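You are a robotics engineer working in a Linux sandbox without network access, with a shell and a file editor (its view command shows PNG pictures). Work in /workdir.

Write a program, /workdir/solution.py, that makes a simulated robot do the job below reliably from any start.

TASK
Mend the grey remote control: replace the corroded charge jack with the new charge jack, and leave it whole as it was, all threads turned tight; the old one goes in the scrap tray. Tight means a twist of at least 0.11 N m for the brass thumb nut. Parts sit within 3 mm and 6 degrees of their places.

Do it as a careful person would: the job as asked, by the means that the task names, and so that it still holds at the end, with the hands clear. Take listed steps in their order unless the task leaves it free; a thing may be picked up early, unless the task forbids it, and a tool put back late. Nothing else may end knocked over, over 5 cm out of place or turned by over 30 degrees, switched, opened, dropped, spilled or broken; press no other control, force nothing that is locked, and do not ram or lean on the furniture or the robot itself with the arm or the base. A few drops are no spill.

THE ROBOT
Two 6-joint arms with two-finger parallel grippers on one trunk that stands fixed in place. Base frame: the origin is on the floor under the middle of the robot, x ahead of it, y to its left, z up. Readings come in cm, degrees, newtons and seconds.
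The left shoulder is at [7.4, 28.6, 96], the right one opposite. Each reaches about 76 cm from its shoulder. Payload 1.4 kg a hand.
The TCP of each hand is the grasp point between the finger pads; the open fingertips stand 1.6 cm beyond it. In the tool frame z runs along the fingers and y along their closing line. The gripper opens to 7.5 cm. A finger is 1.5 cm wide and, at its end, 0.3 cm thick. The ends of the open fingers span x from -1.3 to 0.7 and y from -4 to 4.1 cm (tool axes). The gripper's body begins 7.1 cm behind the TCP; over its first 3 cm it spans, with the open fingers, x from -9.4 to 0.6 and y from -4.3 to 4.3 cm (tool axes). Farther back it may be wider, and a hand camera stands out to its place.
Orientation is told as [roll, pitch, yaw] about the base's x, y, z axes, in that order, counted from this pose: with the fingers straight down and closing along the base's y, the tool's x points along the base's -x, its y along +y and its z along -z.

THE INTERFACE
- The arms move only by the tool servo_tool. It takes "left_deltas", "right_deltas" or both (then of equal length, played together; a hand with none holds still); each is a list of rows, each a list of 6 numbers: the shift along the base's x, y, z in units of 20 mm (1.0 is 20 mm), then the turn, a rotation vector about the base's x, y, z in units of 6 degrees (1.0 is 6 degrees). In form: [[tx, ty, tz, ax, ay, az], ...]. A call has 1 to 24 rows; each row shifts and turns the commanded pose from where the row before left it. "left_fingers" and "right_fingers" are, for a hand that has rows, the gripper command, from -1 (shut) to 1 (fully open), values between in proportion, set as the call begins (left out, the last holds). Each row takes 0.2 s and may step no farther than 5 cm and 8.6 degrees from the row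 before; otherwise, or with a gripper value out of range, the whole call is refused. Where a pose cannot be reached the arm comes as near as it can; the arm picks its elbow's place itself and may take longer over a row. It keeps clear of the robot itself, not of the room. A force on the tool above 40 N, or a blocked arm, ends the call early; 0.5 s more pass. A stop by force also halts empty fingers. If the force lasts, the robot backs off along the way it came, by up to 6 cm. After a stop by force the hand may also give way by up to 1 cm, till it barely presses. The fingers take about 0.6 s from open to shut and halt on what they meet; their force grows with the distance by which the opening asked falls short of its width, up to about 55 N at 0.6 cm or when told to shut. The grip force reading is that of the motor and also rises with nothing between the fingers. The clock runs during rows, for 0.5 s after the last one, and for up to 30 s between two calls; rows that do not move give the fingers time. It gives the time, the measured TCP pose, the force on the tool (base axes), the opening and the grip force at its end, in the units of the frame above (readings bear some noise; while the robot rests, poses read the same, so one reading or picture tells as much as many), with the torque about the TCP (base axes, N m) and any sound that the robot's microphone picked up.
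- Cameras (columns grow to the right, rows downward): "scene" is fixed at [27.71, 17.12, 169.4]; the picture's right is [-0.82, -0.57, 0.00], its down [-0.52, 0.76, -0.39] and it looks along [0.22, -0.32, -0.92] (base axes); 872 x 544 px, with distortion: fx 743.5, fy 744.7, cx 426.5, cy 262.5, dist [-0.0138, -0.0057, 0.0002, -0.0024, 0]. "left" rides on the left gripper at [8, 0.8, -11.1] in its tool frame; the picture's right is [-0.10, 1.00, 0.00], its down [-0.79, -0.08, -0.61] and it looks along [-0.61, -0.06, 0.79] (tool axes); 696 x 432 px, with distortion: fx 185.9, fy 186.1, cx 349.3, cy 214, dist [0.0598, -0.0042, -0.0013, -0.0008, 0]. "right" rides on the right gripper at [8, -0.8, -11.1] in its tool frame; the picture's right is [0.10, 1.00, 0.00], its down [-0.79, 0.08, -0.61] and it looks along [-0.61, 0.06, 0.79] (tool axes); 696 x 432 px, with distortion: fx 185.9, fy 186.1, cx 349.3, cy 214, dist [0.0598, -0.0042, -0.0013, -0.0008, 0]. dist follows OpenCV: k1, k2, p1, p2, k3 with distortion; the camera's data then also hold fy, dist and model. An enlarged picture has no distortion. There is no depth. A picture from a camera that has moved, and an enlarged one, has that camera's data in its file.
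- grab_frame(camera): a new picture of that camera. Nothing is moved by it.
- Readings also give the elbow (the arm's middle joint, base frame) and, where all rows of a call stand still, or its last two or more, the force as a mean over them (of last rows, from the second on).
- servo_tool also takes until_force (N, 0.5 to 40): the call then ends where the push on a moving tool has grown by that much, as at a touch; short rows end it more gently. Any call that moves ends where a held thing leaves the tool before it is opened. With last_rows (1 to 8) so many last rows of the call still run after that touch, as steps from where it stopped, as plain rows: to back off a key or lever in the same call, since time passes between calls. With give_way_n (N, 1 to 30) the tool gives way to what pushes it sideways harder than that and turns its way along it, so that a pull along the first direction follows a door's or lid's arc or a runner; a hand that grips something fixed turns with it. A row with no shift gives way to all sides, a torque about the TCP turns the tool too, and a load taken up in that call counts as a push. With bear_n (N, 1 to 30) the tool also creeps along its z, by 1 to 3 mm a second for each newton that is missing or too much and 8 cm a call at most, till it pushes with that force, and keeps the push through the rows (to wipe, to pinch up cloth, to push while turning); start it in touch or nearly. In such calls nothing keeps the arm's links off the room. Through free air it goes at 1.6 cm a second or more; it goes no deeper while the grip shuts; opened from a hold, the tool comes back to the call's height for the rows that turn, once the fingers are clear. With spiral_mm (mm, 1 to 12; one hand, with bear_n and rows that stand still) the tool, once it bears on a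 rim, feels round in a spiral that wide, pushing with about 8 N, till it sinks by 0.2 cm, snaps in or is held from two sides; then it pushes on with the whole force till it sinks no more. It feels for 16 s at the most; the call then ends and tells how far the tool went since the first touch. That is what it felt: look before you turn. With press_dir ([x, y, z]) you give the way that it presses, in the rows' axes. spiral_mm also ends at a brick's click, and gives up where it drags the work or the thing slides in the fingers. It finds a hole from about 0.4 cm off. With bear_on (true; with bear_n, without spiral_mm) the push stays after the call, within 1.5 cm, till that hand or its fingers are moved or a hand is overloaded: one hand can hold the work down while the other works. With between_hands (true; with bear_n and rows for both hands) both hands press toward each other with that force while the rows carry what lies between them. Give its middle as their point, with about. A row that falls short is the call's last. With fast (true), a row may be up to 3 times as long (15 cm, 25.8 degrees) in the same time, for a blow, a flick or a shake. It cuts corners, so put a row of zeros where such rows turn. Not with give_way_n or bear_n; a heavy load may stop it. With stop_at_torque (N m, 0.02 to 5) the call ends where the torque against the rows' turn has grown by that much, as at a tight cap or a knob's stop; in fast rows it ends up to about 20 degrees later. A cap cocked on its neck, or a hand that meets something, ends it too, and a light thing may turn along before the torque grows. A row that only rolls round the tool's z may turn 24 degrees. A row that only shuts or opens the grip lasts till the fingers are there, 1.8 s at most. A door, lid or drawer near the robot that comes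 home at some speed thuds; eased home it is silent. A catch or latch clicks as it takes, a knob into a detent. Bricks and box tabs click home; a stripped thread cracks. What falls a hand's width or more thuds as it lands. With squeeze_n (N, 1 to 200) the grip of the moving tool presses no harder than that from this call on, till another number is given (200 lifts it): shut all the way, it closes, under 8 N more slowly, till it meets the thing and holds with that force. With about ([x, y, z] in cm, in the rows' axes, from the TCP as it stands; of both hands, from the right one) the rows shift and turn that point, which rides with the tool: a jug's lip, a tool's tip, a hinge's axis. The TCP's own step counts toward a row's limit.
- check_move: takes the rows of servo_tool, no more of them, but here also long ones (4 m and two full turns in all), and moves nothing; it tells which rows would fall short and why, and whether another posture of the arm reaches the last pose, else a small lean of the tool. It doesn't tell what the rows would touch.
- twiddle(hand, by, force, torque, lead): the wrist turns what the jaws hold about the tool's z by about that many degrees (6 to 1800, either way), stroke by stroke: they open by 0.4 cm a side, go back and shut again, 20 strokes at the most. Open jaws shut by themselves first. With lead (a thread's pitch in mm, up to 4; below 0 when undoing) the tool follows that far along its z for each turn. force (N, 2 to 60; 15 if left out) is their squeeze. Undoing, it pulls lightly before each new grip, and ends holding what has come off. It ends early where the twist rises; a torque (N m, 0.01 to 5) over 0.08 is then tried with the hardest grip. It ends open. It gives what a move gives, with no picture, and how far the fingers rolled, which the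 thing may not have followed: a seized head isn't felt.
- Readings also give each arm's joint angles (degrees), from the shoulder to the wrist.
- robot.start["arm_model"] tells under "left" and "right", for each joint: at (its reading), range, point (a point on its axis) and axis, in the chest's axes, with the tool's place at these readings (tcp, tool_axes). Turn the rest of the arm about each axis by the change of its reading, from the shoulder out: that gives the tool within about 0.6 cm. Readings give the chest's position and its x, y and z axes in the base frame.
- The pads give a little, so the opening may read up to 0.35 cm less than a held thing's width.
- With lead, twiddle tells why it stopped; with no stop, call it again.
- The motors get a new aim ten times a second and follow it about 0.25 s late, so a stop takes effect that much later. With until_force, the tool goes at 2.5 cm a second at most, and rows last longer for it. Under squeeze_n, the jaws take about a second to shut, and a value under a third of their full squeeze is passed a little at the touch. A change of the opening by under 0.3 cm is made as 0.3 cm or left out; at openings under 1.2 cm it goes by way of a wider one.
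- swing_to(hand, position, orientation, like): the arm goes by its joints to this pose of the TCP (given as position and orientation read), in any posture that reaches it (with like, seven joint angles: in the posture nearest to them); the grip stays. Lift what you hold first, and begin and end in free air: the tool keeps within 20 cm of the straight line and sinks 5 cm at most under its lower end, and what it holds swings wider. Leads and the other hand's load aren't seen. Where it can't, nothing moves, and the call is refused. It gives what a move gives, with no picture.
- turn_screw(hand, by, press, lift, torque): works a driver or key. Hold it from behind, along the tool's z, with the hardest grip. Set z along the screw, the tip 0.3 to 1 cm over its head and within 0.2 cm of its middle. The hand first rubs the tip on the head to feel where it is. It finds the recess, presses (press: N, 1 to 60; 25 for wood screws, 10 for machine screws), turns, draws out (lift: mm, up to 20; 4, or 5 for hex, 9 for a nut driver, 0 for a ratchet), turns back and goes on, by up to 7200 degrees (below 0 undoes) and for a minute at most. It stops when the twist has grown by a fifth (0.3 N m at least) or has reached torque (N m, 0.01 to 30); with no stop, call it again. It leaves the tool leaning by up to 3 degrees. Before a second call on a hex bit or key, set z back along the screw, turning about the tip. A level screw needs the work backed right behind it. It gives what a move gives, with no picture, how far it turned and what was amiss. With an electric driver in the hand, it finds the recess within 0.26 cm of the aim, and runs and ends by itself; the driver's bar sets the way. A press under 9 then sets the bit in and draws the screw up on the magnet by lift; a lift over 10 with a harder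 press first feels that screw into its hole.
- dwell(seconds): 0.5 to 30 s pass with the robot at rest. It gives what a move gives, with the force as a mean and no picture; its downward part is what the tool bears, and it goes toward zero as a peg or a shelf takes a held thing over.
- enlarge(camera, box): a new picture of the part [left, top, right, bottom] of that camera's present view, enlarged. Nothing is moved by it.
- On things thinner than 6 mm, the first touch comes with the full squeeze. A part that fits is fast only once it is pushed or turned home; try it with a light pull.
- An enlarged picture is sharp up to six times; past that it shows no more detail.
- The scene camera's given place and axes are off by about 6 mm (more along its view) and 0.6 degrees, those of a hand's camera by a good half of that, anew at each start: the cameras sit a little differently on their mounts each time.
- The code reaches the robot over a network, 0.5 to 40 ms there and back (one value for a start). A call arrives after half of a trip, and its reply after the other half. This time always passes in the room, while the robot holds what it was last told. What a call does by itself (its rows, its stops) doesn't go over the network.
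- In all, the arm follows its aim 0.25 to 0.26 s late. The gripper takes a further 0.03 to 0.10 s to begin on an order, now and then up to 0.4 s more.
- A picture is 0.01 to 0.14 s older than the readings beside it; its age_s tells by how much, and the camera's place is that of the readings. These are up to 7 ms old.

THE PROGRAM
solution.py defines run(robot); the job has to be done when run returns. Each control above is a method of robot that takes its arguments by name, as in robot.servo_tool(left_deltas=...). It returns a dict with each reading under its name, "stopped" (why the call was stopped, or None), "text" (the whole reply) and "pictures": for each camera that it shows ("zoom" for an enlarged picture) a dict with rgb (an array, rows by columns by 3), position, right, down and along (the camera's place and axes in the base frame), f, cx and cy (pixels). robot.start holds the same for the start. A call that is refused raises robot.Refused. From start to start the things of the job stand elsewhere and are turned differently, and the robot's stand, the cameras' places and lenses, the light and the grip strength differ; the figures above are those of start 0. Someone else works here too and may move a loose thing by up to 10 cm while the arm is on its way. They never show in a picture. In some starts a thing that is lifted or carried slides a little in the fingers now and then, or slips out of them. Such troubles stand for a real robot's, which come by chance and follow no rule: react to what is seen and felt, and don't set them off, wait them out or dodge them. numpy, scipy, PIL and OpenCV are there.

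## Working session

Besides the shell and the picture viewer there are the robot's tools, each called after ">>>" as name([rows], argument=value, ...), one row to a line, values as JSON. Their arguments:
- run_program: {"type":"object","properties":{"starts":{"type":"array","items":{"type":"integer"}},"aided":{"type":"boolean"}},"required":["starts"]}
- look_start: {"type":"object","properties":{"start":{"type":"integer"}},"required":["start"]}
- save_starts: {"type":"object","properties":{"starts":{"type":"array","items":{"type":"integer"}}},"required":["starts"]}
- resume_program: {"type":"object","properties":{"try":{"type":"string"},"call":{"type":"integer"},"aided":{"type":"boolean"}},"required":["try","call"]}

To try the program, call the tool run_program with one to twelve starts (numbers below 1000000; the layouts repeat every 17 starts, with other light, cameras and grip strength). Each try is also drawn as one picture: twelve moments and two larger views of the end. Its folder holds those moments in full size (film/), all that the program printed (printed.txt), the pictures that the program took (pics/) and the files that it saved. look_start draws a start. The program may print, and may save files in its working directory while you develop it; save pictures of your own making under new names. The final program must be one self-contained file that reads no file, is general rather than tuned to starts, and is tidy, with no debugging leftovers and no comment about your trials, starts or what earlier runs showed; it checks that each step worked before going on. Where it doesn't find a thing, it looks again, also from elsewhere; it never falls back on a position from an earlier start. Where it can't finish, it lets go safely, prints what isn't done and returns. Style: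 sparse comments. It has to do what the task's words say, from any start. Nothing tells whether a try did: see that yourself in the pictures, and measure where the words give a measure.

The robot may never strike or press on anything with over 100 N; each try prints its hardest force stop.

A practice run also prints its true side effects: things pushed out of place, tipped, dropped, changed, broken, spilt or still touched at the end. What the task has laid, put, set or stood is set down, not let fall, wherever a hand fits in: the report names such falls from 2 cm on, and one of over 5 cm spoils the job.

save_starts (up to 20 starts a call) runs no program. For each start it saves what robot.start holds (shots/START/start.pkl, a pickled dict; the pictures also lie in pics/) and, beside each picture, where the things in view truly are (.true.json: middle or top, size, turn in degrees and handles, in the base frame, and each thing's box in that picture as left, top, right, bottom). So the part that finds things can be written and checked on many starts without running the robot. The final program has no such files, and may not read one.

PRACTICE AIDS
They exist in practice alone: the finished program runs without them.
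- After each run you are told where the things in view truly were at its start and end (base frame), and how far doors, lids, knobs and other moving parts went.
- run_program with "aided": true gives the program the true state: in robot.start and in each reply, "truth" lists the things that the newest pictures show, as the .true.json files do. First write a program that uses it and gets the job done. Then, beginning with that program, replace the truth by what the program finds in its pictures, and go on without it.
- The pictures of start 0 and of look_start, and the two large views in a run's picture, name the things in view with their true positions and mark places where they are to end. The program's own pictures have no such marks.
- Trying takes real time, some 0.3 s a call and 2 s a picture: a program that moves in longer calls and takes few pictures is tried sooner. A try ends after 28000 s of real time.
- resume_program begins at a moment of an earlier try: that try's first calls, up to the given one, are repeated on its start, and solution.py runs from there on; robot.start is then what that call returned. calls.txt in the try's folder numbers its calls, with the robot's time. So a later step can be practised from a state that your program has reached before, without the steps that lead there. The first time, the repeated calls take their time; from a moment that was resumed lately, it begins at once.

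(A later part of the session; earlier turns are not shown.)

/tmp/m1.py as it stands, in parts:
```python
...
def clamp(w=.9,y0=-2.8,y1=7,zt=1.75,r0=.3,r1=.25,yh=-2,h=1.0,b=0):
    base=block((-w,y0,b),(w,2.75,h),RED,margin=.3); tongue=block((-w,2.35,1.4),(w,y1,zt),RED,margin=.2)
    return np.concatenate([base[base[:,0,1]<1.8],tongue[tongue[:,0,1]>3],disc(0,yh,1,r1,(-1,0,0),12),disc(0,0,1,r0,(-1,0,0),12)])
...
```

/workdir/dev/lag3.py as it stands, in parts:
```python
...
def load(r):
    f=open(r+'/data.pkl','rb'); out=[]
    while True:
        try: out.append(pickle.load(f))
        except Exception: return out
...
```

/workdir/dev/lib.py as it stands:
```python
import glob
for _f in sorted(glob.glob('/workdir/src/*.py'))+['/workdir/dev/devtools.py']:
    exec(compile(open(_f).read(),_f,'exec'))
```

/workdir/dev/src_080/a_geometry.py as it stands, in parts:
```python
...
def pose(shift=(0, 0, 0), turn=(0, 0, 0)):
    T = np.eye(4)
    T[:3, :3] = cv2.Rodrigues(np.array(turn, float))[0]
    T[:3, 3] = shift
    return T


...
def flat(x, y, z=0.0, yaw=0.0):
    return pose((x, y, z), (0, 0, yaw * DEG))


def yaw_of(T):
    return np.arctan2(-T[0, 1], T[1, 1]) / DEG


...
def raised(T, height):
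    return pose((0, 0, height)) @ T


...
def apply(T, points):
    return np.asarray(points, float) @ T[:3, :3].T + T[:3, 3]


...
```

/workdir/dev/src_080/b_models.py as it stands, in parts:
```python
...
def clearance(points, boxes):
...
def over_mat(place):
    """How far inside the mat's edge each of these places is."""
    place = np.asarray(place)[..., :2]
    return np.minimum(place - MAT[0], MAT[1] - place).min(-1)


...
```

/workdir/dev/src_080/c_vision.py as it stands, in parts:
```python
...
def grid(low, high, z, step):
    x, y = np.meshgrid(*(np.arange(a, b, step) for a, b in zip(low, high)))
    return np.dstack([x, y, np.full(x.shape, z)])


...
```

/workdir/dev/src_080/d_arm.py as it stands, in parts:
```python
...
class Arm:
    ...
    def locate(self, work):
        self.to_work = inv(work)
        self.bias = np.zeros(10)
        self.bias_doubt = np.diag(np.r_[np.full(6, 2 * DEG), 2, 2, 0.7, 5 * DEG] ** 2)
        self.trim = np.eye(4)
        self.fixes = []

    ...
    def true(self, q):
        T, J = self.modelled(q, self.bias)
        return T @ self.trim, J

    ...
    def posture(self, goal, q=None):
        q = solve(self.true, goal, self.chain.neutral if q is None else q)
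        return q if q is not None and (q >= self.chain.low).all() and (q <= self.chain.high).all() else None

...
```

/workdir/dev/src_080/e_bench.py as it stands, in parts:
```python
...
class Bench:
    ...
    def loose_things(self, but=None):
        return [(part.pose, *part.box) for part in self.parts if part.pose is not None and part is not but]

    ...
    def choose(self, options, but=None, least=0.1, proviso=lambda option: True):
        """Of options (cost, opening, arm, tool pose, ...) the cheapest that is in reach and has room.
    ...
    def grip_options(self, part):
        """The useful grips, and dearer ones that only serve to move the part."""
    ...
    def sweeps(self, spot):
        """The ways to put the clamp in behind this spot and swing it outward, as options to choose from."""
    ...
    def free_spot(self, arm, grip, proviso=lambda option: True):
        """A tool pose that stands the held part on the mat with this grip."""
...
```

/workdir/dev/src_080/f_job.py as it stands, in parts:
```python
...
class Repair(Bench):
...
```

View /tmp/k2.png

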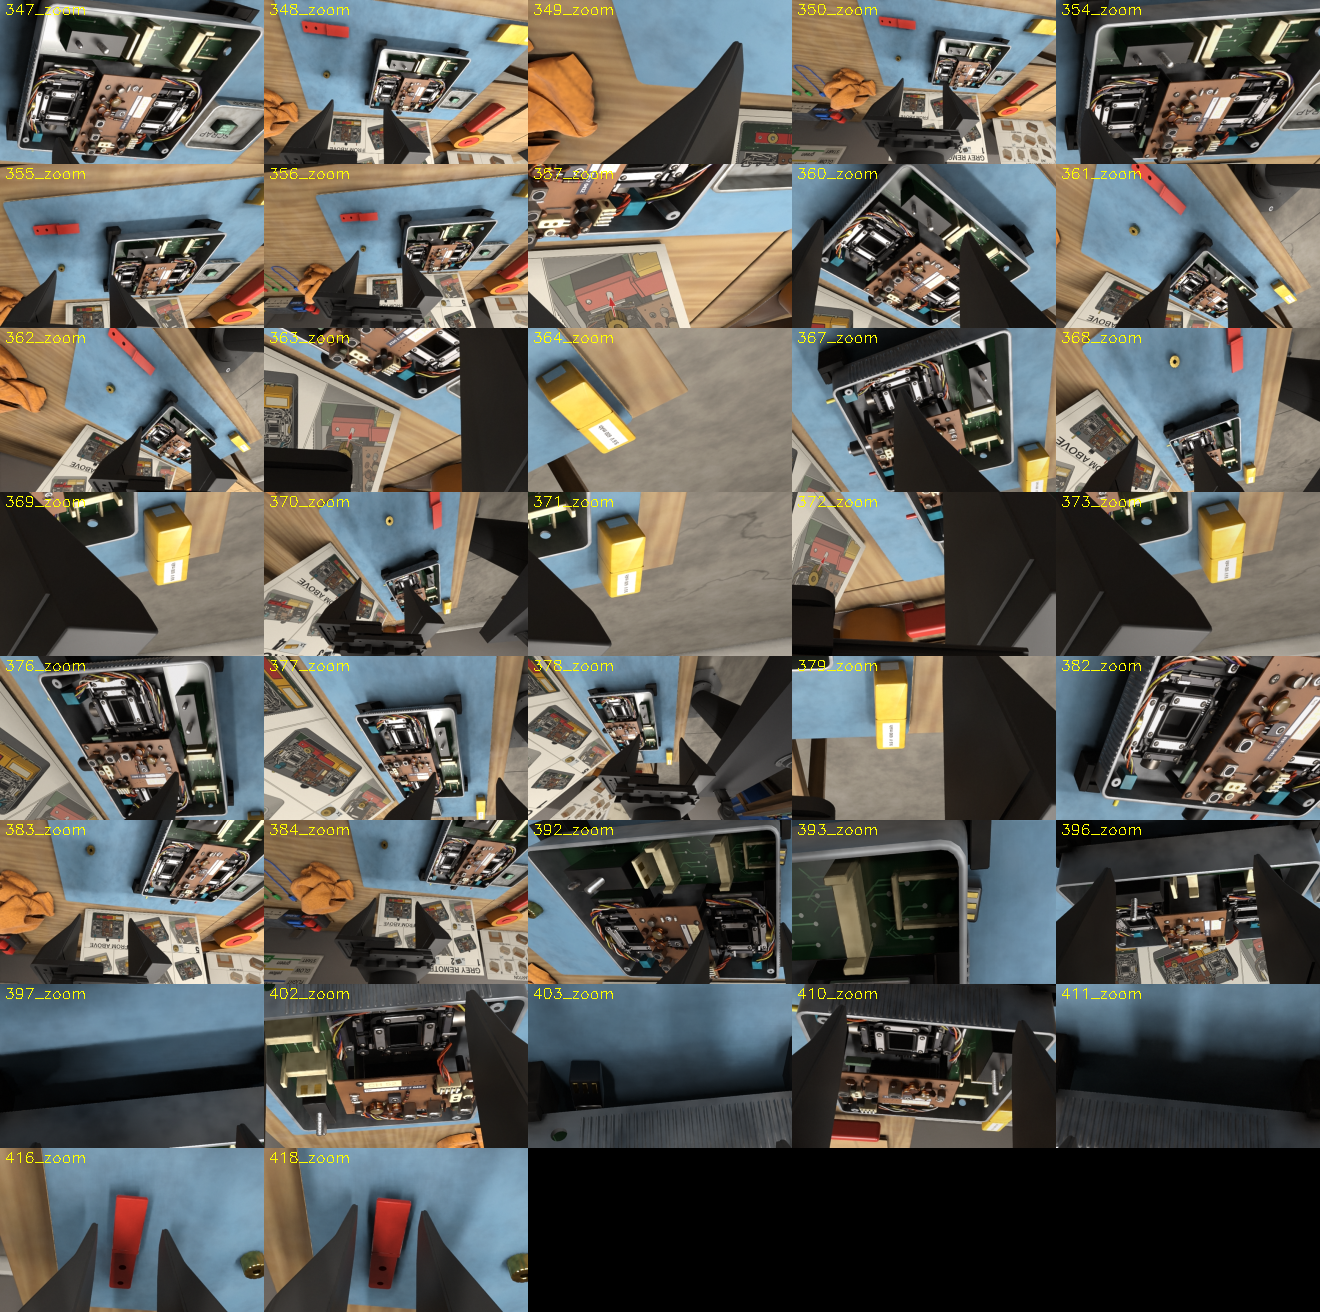

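```bash
cd /workdir && ls dev/*.py | tr '\n' ' '; nproc; python - <<'E'
import sys,glob,json,os; sys.path.insert(0,'dev'); os.chdir('/tmp')
from lib import *
out=[]
for s in range(17):
    T={}
    for f in glob.glob(f'/workdir/shots/{s}/pics/*.true.json'):
        d=json.load(open(f)); d=d if isinstance(d,list) else d.get('things',d)
        for t in d:
            if 'centre' in t: T[t['name']]=t
    r=T['grey remote control']; W=flat(*r['centre'][:2],75.2,r['yaw']+90)@pose((-6,-4.17,0))
    g=lambda n: inv(W)@flat(*T[n]['centre'][:2],75.2,T[n]['yaw']+90) if n in T else None
    j,t=g('new charge jack'),g('scrap tray')
    out.append((W,j,t)); print(s,W[:2,3],None if j is None else j[:2,3],None if t is None else (t[:2,3],round(yaw_of(t))))
pickle.dump(out,open('/workdir/dev/layouts.pkl','wb'))
E
```

```text
dev/an1.py dev/an2.py dev/base.py dev/build.py dev/collect1.py dev/collect2.py dev/devtools.py dev/eba.py dev/ed.py dev/fing.py dev/fing2.py dev/fit1.py dev/fit2.py dev/fuzz.py dev/jackcol.py dev/kcal.py dev/lag2.py dev/lag3.py dev/lag4.py dev/lag5.py dev/lagdata.py dev/lib.py dev/mfit.py dev/moves.py dev/ortho.py dev/partshots.py dev/peek.py dev/pics.py dev/plot.py dev/rake.py dev/rig.py dev/seat.py dev/sfm.py dev/show.py dev/showkept.py dev/sighterr.py dev/slips.py dev/solution_050.py dev/solution_067.py dev/solution_080.py dev/spottest.py dev/story.py dev/under.py 2Traceback (most recent call last):
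  File "<stdin>", line 2, in <module>
ModuleNotFoundError: No module named 'lib'
```

```bash
cd /workdir && cat dev/moves.py dev/under.py dev/peek.py dev/rake.py; python dev/moves.py | tail -40; cd /tmp; python - <<'E'
import sys,glob,json,os; sys.path.insert(0,'/workdir/dev')
from lib import *
out=[]
for s in range(17):
    T={}
    for f in glob.glob(f'/workdir/shots/{s}/pics/*.true.json'):
        d=json.load(open(f)); d=d if isinstance(d,list) else d.get('things',d)
        for t in d:
            if 'centre' in t: T[t['name']]=t
    r=T['grey remote control']; W=flat(*r['centre'][:2],75.2,r['yaw']+90)@pose((-6,-4.17,0))
    g=lambda n: inv(W)@flat(*T[n]['centre'][:2],75.2,T[n]['yaw']+90) if n in T else None
    j,t=g('new charge jack'),g('scrap tray')
    out.append((W,j,t)); print(s,W[:2,3],None if j is None else j[:2,3],None if t is None else (t[:2,3],round(yaw_of(t))))
pickle.dump(out,open('/workdir/dev/layouts.pkl','wb'))
E
```

```text
import glob,re,numpy as np
for f in sorted(glob.glob('/workdir/runs/*/log.txt')):
    last={}; n=0
    for l in open(f):
        m=re.match(r'(\d+) (\w) sight (\w+ \w+) .*T\((\S+) (\S+) (\S+) y(\S+) t(\d+)\)',l)
        if ' load ' in l or 'STOP' in l: last={k:v for k,v in last.items() if k in('scrap tray',) or (k=='new jack' and n<5)}
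        if l.startswith('====='):
            w=l.split()[1]; n=int(w) if w.isdigit() else 5
        if m:
            if '(0, 0)' not in l and re.search(r'\(-?\d+, -?\d+\)',l): continue
            p=np.array(m.groups()[3:7],float); k=m[3]
            if k in last and np.hypot(*(p-last[k])[:2])>1.5 and abs(p[2])<1.5 and abs(last[k][2])<1.5: print(f.split('/')[3],m[1],k,last[k],p,'%.1f'%np.hypot(*(p-last[k])[:2]))
            last[k]=p
import sys; sys.path.insert(0,'/workdir/dev')
from lib import *
import pickle
class R: start=pickle.load(open('/workdir/shots/100/start.pkl','rb'))
job=Repair(R())
B=list(REMOTE_BOXES); B[0]=(np.eye(4),(-2.65,-5.3,2.75),(12.8,13.65,6.1))
H=hand_points(0)
for sx,sy in ((31.9,-5.4),(31.9,-10.4),(36.9,-15.4),(36.9,-5.4),(41.9,-0.4),(41.9,-20.4),(46.9,-5.4),(46.9,-15.4)):
    for a in job.arms: a.locate(flat(sx,sy,75.2)); a.chain.high[2]=145*DEG; a.chain.low[3]=-72*DEG
    boxes=B+KEEP_OUT+[(job.left.to_work,*TRUNK)]
    for name,side,ys in (('front',flat(-2.65,4.2,0,0),(-5,-2,2,5)),('+y',flat(5.1,13.65,0,-90),(0,)),('-y',flat(5.1,-5.3,0,90),(0,))):
      out=[]; q=np.zeros(6)
      for y in ys:
        opts=[]
        for yaw,s,roll in itertools.product(range(-60,61,10),(1,-1),(45,55,60,65)):
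            T=flat(0,y,1.65,yaw+90*s)@pose(turn=(-s*roll*DEG,0,0))@hand_at(0,0,0,0)
            for d in np.arange(2,-1,-0.25):
                if clearance(apply(side@pose((d,0,0))@T,H),boxes)>0.1: opts.append((d,yaw,s,roll,side@pose((d,0,0))@T)); break
        for d,yaw,pitch,roll,T in sorted(opts,key=lambda o:-o[0]):
            ok=[a for a in job.arms if a.reaches(T) and a.reaches(pose(-4*side[:3,0])@T)]
            if ok: out.append('%s d%.2f y%d s%d r%d'%(ok[0].name[0],d,yaw,pitch,roll)); q=ok[0].posture(T); break
        else: out.append('none')
      print(sx,sy,name,out,(q/DEG).round())
def run(robot):
    s=robot.start
    for k in s:
        if k not in ('pictures','arm_model','text','truth') and 'chest' not in k: print(k,s[k],end='; ')
    r=robot.enlarge(camera='scene',box=[220,60,720,460])
    for t in r.get('truth') or []:
        if any(w in t['name'] for w in ('remote','jack','board')): print(t['name'],t.get('centre'),t.get('yaw'),t.get('tilt'))
    robot.grab_frame(camera='left'); robot.grab_frame(camera='right')
import sys; sys.path.insert(0,'/workdir/dev')
import os; os.chdir('/tmp')
from lib import *
import pickle
class R: start=pickle.load(open('/workdir/shots/100/start.pkl','rb'))
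job=Repair(R())
def plan(job,spot):
    clamp=job.clamp; solid=job.obstacles(clamp); hollow=[(np.eye(4),(-2.65,-5.3,2.75),(12.8,13.65,6.1)),*solid[1:]]
    hand=hand_points(1.8); bar=np.r_[grid((-0.9,-2.8),(0.91,2.8),1,0.6).reshape(-1,3)]
    options=[]; job.chosen=[]
    for yaw,sense,radius,sweep in itertools.product(range(0,360,10),(1,-1),(5,8),(30,45,60,75)):
        start=flat(*spot,0.35,yaw)@pose((-2.5*sense,1.2,0)); pivot=apply(start,(2.5*sense,radius-1.2,0))
        wipes=[turned(start,(0,0,sense*a*DEG),pivot) for a in range(0,sweep+1,15)]
        track=[apply(T,(1.9*sense,-1.2,3)) for T in wipes]
        room=clearance(track[-1:],solid)
        if room<max(0,clearance(track[:1],solid)+1.5) or clearance(np.array(track[1:])-(0,0,2.7),hollow)<0.8 or over_mat(track[-1])<1.5: continue
        entry=next((start@pose((0,y,0)) for y in range(0,9) if clearance(apply(start@pose((0,y,0)),bar),solid)>0.6),None)
        if entry is None: continue
        path=[raised(entry,6),entry,*wipes]
        for turn,pitch in itertools.product((90,-90),(0,-11,-25)):
            grip=hand_at(0,6.2,0.7,turn,pitch); pts=np.r_[apply(grip,hand),bar]
            c=clearance(np.concatenate([apply(T,pts) for T in path]),hollow)
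            if c>0.35: 
              for arm in job.arms: options.append((6/min(room+1,4)+sweep/100+0.5/min(c,1),arm.name[0],yaw,sense*radius,sweep,turn,pitch,room,c,arm,grip,[T@grip for T in path]))
    for o in sorted(options,key=lambda o:o[0]):
        if o[-3].reaches(clamp.pose@o[-2]) and all(o[-3].posture(T) is not None for T in o[-1]): return '%s y%d s%d w%d t%d p%d r%.1f c%.1f'%o[1:9]
    return 'none(%d)'%len(options)
for sx,sy in ((31.9,-10.4),(36.9,-15.4),(36.9,-5.4),(41.9,-0.4),(41.9,-20.4),(46.9,-5.4),(46.9,-15.4)):
    for a in job.arms: a.locate(flat(sx,sy,75.2)); a.chain.high[2]=148*DEG; a.chain.low[3]=-70*DEG
    job.pack.pose=flat(-6,22); job.clamp.pose=flat(-4,-19); job.nut.pose=flat(6,-18); job.old.pose=None; job.tray.pose=flat(10,24)
    print(sx,sy)
    for d in (-0.5,0.65,2.2):
        t=time.time()
        print('  ',d,[plan(job,s) for s in [(-2.65+d,y) for y in (-1.5,2.3,6,10)]+[(x,13.65-d) for x in (1,5,9)]+[(5,-5.3+d)]],'%.1f'%(time.time()-t))
044_start7 273 new jack [  2.3   19.27   0.   -92.  ] [ 0.   22.07  0.   -0.  ] 3.6
045_start7 276 new jack [  2.3   19.27   0.   -92.  ] [ 0.1  22.17  0.   -0.  ] 3.6
046_start2 283 new jack [ -5.6    5.27   0.   144.  ] [ -5.8   -4.53   0.   152.  ] 9.8
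046_start5 255 new jack [ -5.7   11.97   0.   -56.  ] [ -5.4    3.17   0.   -52.  ] 8.8
049_start2 743 thumb nut [ 1.900e+00 -1.213e+01  1.000e-01 -1.730e+02] [ 7.200e+00 -1.143e+01  1.000e-01 -1.700e+02] 5.3
049_start5 265 new jack [ -5.7   11.97   0.   -56.  ] [ -2.3    2.57   0.   -54.  ] 10.0
049_start9 255 new jack [-5.   11.07  0.    6.  ] [-2.    2.17  0.    2.  ] 9.4
064_start37 272 new jack [ 0.9  20.07  0.   -4.  ] [ -3.3   16.67   0.   -22.  ] 5.4
064_start43 249 new jack [-5.   11.07  0.    6.  ] [-5.7   2.27  0.    5.  ] 8.8
064_start49 629 pack clamp [-1.370e+00 -2.317e+01  2.000e-02  4.300e+01] [-1.610e+00 -1.338e+01  2.000e-02  2.800e+01] 9.8
0 [ 46.9  -15.37] [-3.8  20.07] (array([ 6.7 , 25.57]), 148)
1 [31.9  -5.37] [ 1.1  21.27] (array([-8.7 , 21.17]), -84)
2 [36.9  -5.37] [-5.6   5.27] (array([10.1 , 23.67]), 0)
3 [46.9  -5.37] [-0.4  17.97] (array([ 5.1 , 25.57]), 77)
4 [ 46.9  -15.37] [-3.4  17.67] (array([ 4.9 , 25.57]), 126)
5 [ 46.9  -15.37] [-5.7  11.97] (array([ 8.  , 25.37]), -13)
6 [ 31.9  -10.37] [ 7.   16.37] (array([ 6.5 , 25.47]), 10)
7 [ 41.9  -20.37] [ 2.2  19.27] (array([10.1 , 23.67]), 0)
8 [ 46.9  -15.37] [ 3.6  17.57] (array([10.1 , 23.67]), 0)
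9 [41.9  -0.37] [-5.   11.07] (array([ 3.  , 26.87]), 135)
10 [ 41.9  -20.37] [10.4  16.27] (array([10.1 , 23.67]), 0)
11 [ 41.9  -15.37] [ 8.4  16.57] (array([10.1 , 23.67]), 0)
12 [ 41.9  -10.37] [ 6.8  16.67] (array([-4.9 , 23.37]), 61)
13 [ 36.9  -15.37] [ 1.9  21.07] (array([10.1 , 23.67]), 0)
14 [41.9  -0.37] [-4.8  21.57] (array([10.1 , 23.67]), 0)
15 [ 36.9  -15.37] [-5.8   3.07] (array([10.1 , 23.67]), 0)
16 [46.9  -5.37] [-5.7  16.17] (array([10.1 , 23.67]), 0)
```

```bash
cd /tmp && cat > /workdir/dev/cover.py <<'E'
import sys; sys.path.insert(0,'/workdir/dev')
import os; os.chdir('/tmp')
from lib import *
class R: start=pickle.load(open('/workdir/shots/100/start.pkl','rb'))
job=Repair(R()); L=pickle.load(open('/workdir/dev/layouts.pkl','rb'))
def setup(s):
    W,j,t=L[s]
    for a in job.arms: a.locate(W)
    job.tray.pose=t; job.clamp.pose=flat(-4,-19); job.nut.pose=flat(6,-18); job.old.pose=raised(t,.4); job.chosen=[]; job.pack.pose=None; job.new.pose=j
    if s not in PK:
        job.left.load=job.pack; job.left.width=2.8; PK[s]=job.free_spot(job.left,PULLING_GRIP); job.left.load=None; job.chosen=[]
    job.pack.pose=PK[s]
PK={}
def cases(n=60,seed=0):
    rng=np.random.default_rng(seed); out=[]; body=grid((-.75,-1.1),(.76,1.11),.7,.366).reshape(-1,3)
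    for s in range(17):
        setup(s); k=0; j=L[s][1]
        while k<n:
            a,d=rng.uniform(0,2*np.pi),rng.uniform(3,10); P=flat(j[0,3]+d*np.cos(a),j[1,3]+d*np.sin(a),0,yaw_of(j)+rng.uniform(-20,20)); b=apply(P,body)
            if over_mat(b).min()<0 or clearance(b,REMOTE_BOXES[5:]+job.loose_things(job.new))<0.1: continue
            k+=1; out.append((s,P,-clearance([P[:3,3]+(0,0,3)],[(np.eye(4),(-2.65,-5.3,-20),(12.8,13.65,26))])))
    return out
def solve_case(s,P):
    setup(s); job.new.pose=P
    try: o=job.choose([*job.grip_options(job.new)],job.new); return 'grip'
    except NoRoom: pass
    job.new.pose=None
    try:
        job.choose([*job.sweeps(P[:3,3])],job.clamp,proviso=lambda o: all(o[2].posture(T@o[4]) is not None for T in o[5])); return 'sweep'
    except NoRoom: return 'none'
if __name__=='__main__':
    C=cases(); print(len(C)); hard=[c for c in C if clearance([c[1][:3,3]+(0,0,1)],REMOTE_BOXES)<2.2]; print(len(hard))
    res=[(s,P,d,solve_case(s,P)) for s,P,d in hard]; pickle.dump(res,open('/workdir/dev/cover.pkl','wb'))
    for lo,hi in ((-9,-1.5),(-1.5,-.7),(-.7,0),(0,1),(1,2.5),(2.5,4),(4,9)):
        r=[x[3] for x in res if lo<=x[2]<hi]; print(lo,hi,{k:r.count(k) for k in ('grip','sweep','none')})
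    print([(s,*P[:2,3].round(1).tolist()) for s,P,d,r in res if r=='none' and d<2.5])
E
time python /workdir/dev/cover.py
```

```text
1020
418
-9 -1.5 {'grip': 99, 'sweep': 1, 'none': 6}
-1.5 -0.7 {'grip': 18, 'sweep': 7, 'none': 19}
-0.7 0 {'grip': 0, 'sweep': 14, 'none': 31}
0 1 {'grip': 0, 'sweep': 19, 'none': 41}
1 2.5 {'grip': 0, 'sweep': 8, 'none': 74}
2.5 4 {'grip': 0, 'sweep': 0, 'none': 43}
4 9 {'grip': 0, 'sweep': 0, 'none': 38}
[(0, 2.7, 12.6), (0, 2.5, 14.1), (1, 7.9, 14.5), (1, 1.7, 14.0), (1, 2.5, 12.6), (1, 3.1, 14.4), (1, 1.3, 14.9), (2, -3.0, 9.0), (2, -1.1, -0.8), (2, -0.4, 10.4), (2, 0.8, 11.5), (2, -0.5, 3.3), (2, -0.4, 0.6), (2, -0.7, 2.1), (2, -0.3, 8.4), (2, -1.7, 7.9), (2, -3.0, 9.6), (3, 2.6, 13.9), (3, 2.8, 13.0), (3, 4.3, 13.4), (3, 1.3, 12.1), (3, 2.3, 12.6), (3, 3.3, 14.0), (3, 7.4, 14.3), (3, 3.5, 13.2), (3, 4.0, 13.0), (3, 3.6, 13.1), (3, 1.1, 13.5), (3, 2.4, 12.9), (3, 2.7, 12.5), (3, -3.7, 10.2), (3, 0.8, 12.4), (3, 2.3, 13.8), (3, 6.2, 13.6), (3, 6.7, 13.0), (3, 1.6, 13.7), (3, 2.3, 13.4), (4, -1.8, 9.9), (4, 2.0, 11.3), (4, 4.6, 13.7), (4, 1.5, 14.4), (4, 4.2, 12.4), (4, 3.6, 13.8), (4, 2.7, 13.9), (4, 4.0, 13.8), (5, 3.2, 15.0), (5, 2.4, 14.3), (5, -1.1, 9.0), (5, 3.8, 13.7), (5, -2.2, 9.1), (5, -2.8, 9.8), (5, 2.6, 12.2), (5, 0.7, 14.6), (5, 3.7, 12.4), (5, -3.2, 9.3), (6, 15.3, 13.1), (6, 6.2, 12.7), (6, 4.5, 12.5), (6, 2.1, 11.3), (6, 7.9, 11.9), (6, 2.0, 13.8), (6, 13.1, 9.1), (6, 3.8, 12.0), (6, 4.1, 12.1), (6, 1.8, 13.3), (7, 2.7, 12.0), (7, 5.9, 12.3), (7, 7.2, 11.4), (7, 8.0, 12.2), (7, 1.0, 13.6), (7, 2.9, 11.5), (7, 6.9, 13.1), (8, 7.0, 13.4), (8, 4.2, 12.1), (8, 5.3, 11.7), (8, 7.3, 13.3), (8, 8.9, 15.0), (8, 4.1, 12.2), (8, 5.9, 13.9), (8, 1.3, 12.3), (8, 2.9, 14.6), (8, 1.4, 14.4), (8, 5.1, 13.9), (8, 5.2, 14.1), (8, 7.4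, 14.6), (8, 1.5, 13.4), (8, 3.3, 11.3), (8, 9.3, 13.3), (9, 0.9, 14.8), (9, 2.9, 12.1), (9, -3.2, 8.0), (9, -1.0, 9.3), (9, -0.9, 9.5), (9, 4.3, 12.0), (9, 3.0, 12.0), (9, -0.6, 3.9), (9, 3.7, 12.3), (9, -0.5, 3.8), (9, -0.2, 4.7), (9, -1.9, 9.6), (9, -1.3, 9.9), (10, 15.5, 13.6), (10, 7.0, 12.7), (10, 5.7, 12.5), (10, 11.6, 6.4), (10, 12.4, 7.0), (10, 8.1, 13.3), (10, 14.1, 10.1), (10, 9.3, 12.2), (10, 7.6, 12.5), (10, 6.5, 11.4), (10, 15.9, 10.9), (10, 1.0, 12.9), (10, 2.3, 11.4), (10, 14.3, 8.1), (10, 11.0, 8.4), (10, 12.8, 9.0), (10, 11.7, 9.4), (10, 16.7, 9.9), (10, 15.6, 13.5), (10, 1.3, 13.0), (11, 7.1, 11.9), (11, 15.0, 9.8), (11, 7.4, 12.5), (11, 7.9, 13.4), (11, 14.2, 10.2), (11, 1.1, 13.1), (11, 1.8, 11.4), (11, 0.6, 11.5), (11, 5.8, 11.4), (11, 5.7, 14.5), (11, 5.1, 11.9), (11, 10.3, 9.7), (11, 5.6, 11.2), (12, 13.2, 9.7), (12, 7.4, 12.7), (12, 3.6, 13.9), (12, 9.3, 14.2), (12, 5.7, 13.9), (12, 3.2, 12.9), (12, 8.1, 13.6), (13, 7.5, 14.0), (13, 2.6, 12.6), (13, 3.9, 11.3), (13, 5.1, 13.3), (13, 2.7, 12.2), (13, 6.0, 12.3), (13, 5.9, 13.3), (13, 2.8, 12.1), (14, 1.0, 14.7), (15, -2.6, -1.9), (15, -0.2, 6.9), (15, -1.6, -0.1), (15, 2.0, -2.9), (15, -1.5, 1.5), (15, -0.3, 5.9), (15, -0.2, -1.0), (15, -0.9, 7.4), (15, -2.5, 9.4), (15, -0.7, 1.5), (15, -3.0, -1.2), (15, -2.6, -0.2), (15, -3.2, -0.5), (16, 2.9, 14.7), (16, -2.0, 9.7), (16, -2.7, 8.8), (16, 0.7, 12.9), (16, -3.6, 9.4), (16, -0.7, 7.8), (16, 2.9, 13.2), (16, 3.0, 11.6)]
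real	7m2.133s
user	6m43.441s
sys	0m0.209s
```

```bash
cd /workdir && grep -l "new jack has moved" runs/*/printed.txt | tr '\n' ' '; python - <<'E'
import cv2,numpy as np
I=[]
for n in (397,403,411):
    im=cv2.imread(f'/workdir/runs/080_start606/pics/{n}_zoom.png').astype(np.float32); print(im.shape)
    b=cv2.GaussianBlur(im,(0,0),1.5); h,w=im.shape[:2]
    print([b[int(h*f),w//2,::-1].round().tolist() for f in (.1,.3,.45,.55,.62,.7,.9)], (im-b)[int(h*.5):int(h*.6),w//2-20:w//2+20].std())
    I.append(cv2.resize(np.clip(255*(b/90)**.6,0,255).astype(np.uint8),(640,397)))
cv2.imwrite('/tmp/k.png',np.vstack([np.hstack(I[:2]),np.hstack([I[2],I[2]*0])]))
E
```

```text
runs/028_start2/printed.txt runs/049_start15/printed.txt runs/049_start5/printed.txt runs/049_start9/printed.txt runs/050_start211/printed.txt runs/061_start9/printed.txt runs/064_start37/printed.txt runs/064_start46/printed.txt runs/064_start48/printed.txt runs/067_start402/printed.txt runs/068_start11089/printed.txt runs/080_start606/printed.txt (434, 696, 3)
[[101.0, 134.0, 157.0], [111.0, 147.0, 170.0], [50.0, 69.0, 83.0], [37.0, 52.0, 64.0], [7.0, 10.0, 12.0], [6.0, 8.0, 10.0], [47.0, 51.0, 54.0]] 1.1917917
(434, 696, 3)
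[[90.0, 120.0, 141.0], [82.0, 110.0, 129.0], [52.0, 68.0, 79.0], [36.0, 48.0, 56.0], [26.0, 35.0, 42.0], [8.0, 12.0, 14.0], [62.0, 67.0, 70.0]] 0.6519155
(434, 696, 3)
[[101.0, 131.0, 151.0], [80.0, 104.0, 120.0], [34.0, 44.0, 51.0], [10.0, 11.0, 12.0], [8.0, 10.0, 11.0], [6.0, 7.0, 8.0], [41.0, 45.0, 50.0]] 0.7736022
```

View /tmp/k.png

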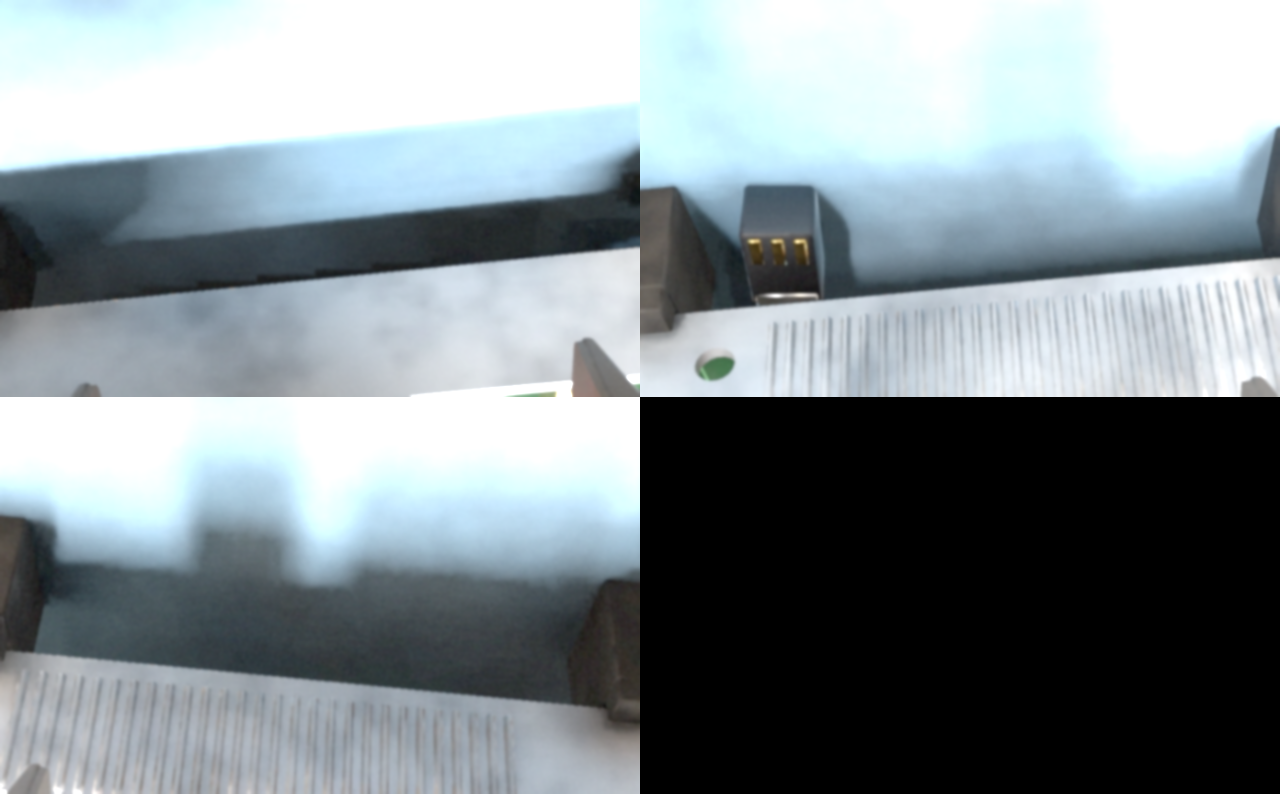

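```bash
cd /workdir && for r in 049_start15 061_start9 064_start46 064_start48; do echo $r; cut -c1-260 runs/$r/printed.txt | head -2; grep -h "new jack" runs/$r/log.txt | grep -o "T(.*t[0-9]*)" | uniq | head -4 | tr '\n' ' '; echo; done; for r in 050_start211 067_start402 068_start11089; do echo $r $(wc -l < runs/$r/calls.txt); sort runs/$r/printed.txt | uniq -c | cut -c1-120; done; grep -l " under " runs/*/log.txt | tr '\n' ' '; grep -h " sweep " runs/06*/log.txt | cut -c1-200 | head -12
```

```text
049_start15
0@0 1@22 2@127 3@152 4@194 drop@243 [263 the right arm stopped: stopped in row 6 (right hand): the held thing l] 5@312 [331 the fingers missed the new jack] [346 the new jack has moved] [396 the new jack has moved] [499 the new jack has moved] GAVE UP T(-4.00 
T(-5.80 3.07 0.00 y-108 t0) T(-5.70 2.97 0.00 y-108 t0) T(-6.10 2.67 0.00 y-91 t0) T(-6.10 2.67 -0.05 y-91 t0) 
061_start9
5@264 [327 the new jack has moved] [329 no hand has room there] [393 the new jack has moved] GAVE UP real 114s
T(-2.00 2.17 0.00 y2 t0) T(-2.00 2.17 -0.05 y2 t0) T(-2.00 2.17 -0.40 y2 t0) T(-2.00 2.17 0.00 y2 t0) 
064_start46
0@0 1@22 2@134 3@157 4@199 drop@246 5@283 [317 the new jack has moved] [386 the left arm stopped: stopped in row 7 (left hand): the held thing lef] [404 the new jack has moved] [415 the new jack has moved] [550 the new jack has moved] [771 the new jack was not
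T(6.80 16.67 0.00 y100 t0) T(6.80 16.57 0.00 y100 t0) T(2.50 18.07 0.00 y60 t0) T(2.30 20.27 0.00 y-108 t90) 
064_start48
0@0 1@22 2@151 3@176 4@222 drop@275 5@291 [297 no hand has room there] [371 the new jack has moved] [383 the new jack has moved] [439 the new jack has moved] T(-0.10 12.17 3.80 y1 t2) drop@540 6@555 [759 the battery pack could not be gripped the right way] T(-
T(-4.80 21.57 0.00 y113 t0) T(-4.70 21.37 0.00 y113 t0) T(6.30 14.77 0.00 y-156 t90) T(6.30 14.77 -0.05 y-156 t90) 
050_start211 572
      1 The new jack is in, the remote control is whole again, and the old jack is in the scrap tray.
      1 While trying to fit the new jack: the new jack has moved
067_start402 601
      1 The new jack is in, the remote control is whole again, and the old jack is in the scrap tray.
      2 While trying to fit the new jack: the new jack has moved
068_start11089 597
      1 The new jack is in, the remote control is whole again, and the old jack is in the scrap tray.
      1 While trying to fit the new jack: the new jack has moved
runs/062_start9/log.txt runs/063_start5/log.txt runs/064_start46/log.txt runs/071_start500/log.txt runs/071_start503/log.txt runs/071_start505/log.txt runs/071_start506/log.txt 379 r sweep [-6.74 7.61 0.35 0.00 0.00 70.00] [-6.87 7.59 0.16 0.16 0.49 70.03] T(-6.73 7.35 0.02 y70 t1) T(-2.00 2.17 0.00 y2 t0)
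383 r sweep [-2.04 5.90 0.35 0.00 0.00 70.00] [-2.06 5.98 0.33 -0.13 0.00 70.10] T(-1.93 5.85 0.22 y70 t1) T(-2.00 2.17 0.00 y2 t0)
385 r sweep [-2.26 4.02 0.35 0.00 0.00 55.00] [-2.26 4.03 0.43 0.02 -0.03 55.31] T(-2.16 3.90 0.33 y56 t0) T(-2.50 1.37 0.00 y-5 t0)
389 r sweep [-2.95 2.25 0.35 0.00 0.00 40.00] [-2.99 2.26 0.43 -0.02 0.01 40.31] T(-2.82 2.09 0.33 y41 t0) T(-3.80 -0.23 0.00 y-17 t0)
391 r sweep [-4.09 0.72 0.35 0.00 0.00 25.00] [-4.03 0.75 0.40 0.03 -0.15 25.05] T(-3.91 0.57 0.33 y25 t0) T(-5.40 -1.43 0.00 y-30 t0)
373 r sweep [-7.04 -2.41 0.35 0.00 0.00 110.00] [-7.14 -2.37 0.41 0.07 0.03 110.07] T(-7.13 -2.81 0.83 y110 t1) T(-2.30 2.57 0.00 y-54 t0)
375 r sweep [-2.34 -0.70 0.35 0.00 0.00 110.00] [-2.47 -0.77 0.23 0.27 0.03 109.97] T(-2.53 -1.11 0.62 y110 t1) T(-2.30 2.57 0.00 y-54 t0)
377 r sweep [-2.56 1.18 0.35 0.00 0.00 125.00] [-2.58 1.11 0.30 0.09 0.02 124.76] T(-2.58 0.57 0.63 y125 t1) T(-2.40 2.67 0.00 y-55 t1)
379 r sweep [-3.25 2.95 0.35 0.00 0.00 140.00] [-3.34 2.86 0.40 0.04 -0.25 139.90] T(-3.25 2.38 0.72 y140 t1) T(-3.60 4.47 0.00 y-40 t1)
381 r sweep [-4.39 4.48 0.35 0.00 0.00 155.00] [-4.41 4.40 0.29 -0.05 0.06 154.72] T(-4.18 3.86 0.63 y154 t1) T(-5.10 5.77 0.00 y-26 t1)
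671 r sweep [1.15 -8.65 0.35 0.00 0.00 130.00] [0.95 -8.61 0.33 -0.05 -0.22 130.04] T(0.81 -8.78 0.52 y130 t1) T(-1.20 28.07 0.00 y-120 t180)
673 r sweep [4.21 -6.08 0.35 0.00 0.00 130.00] [4.17 -6.27 0.29 0.01 0.11 129.77] T(4.01 -6.48 0.42 y130 t1) T(-1.20 28.07 0.00 y-120 t180)
```

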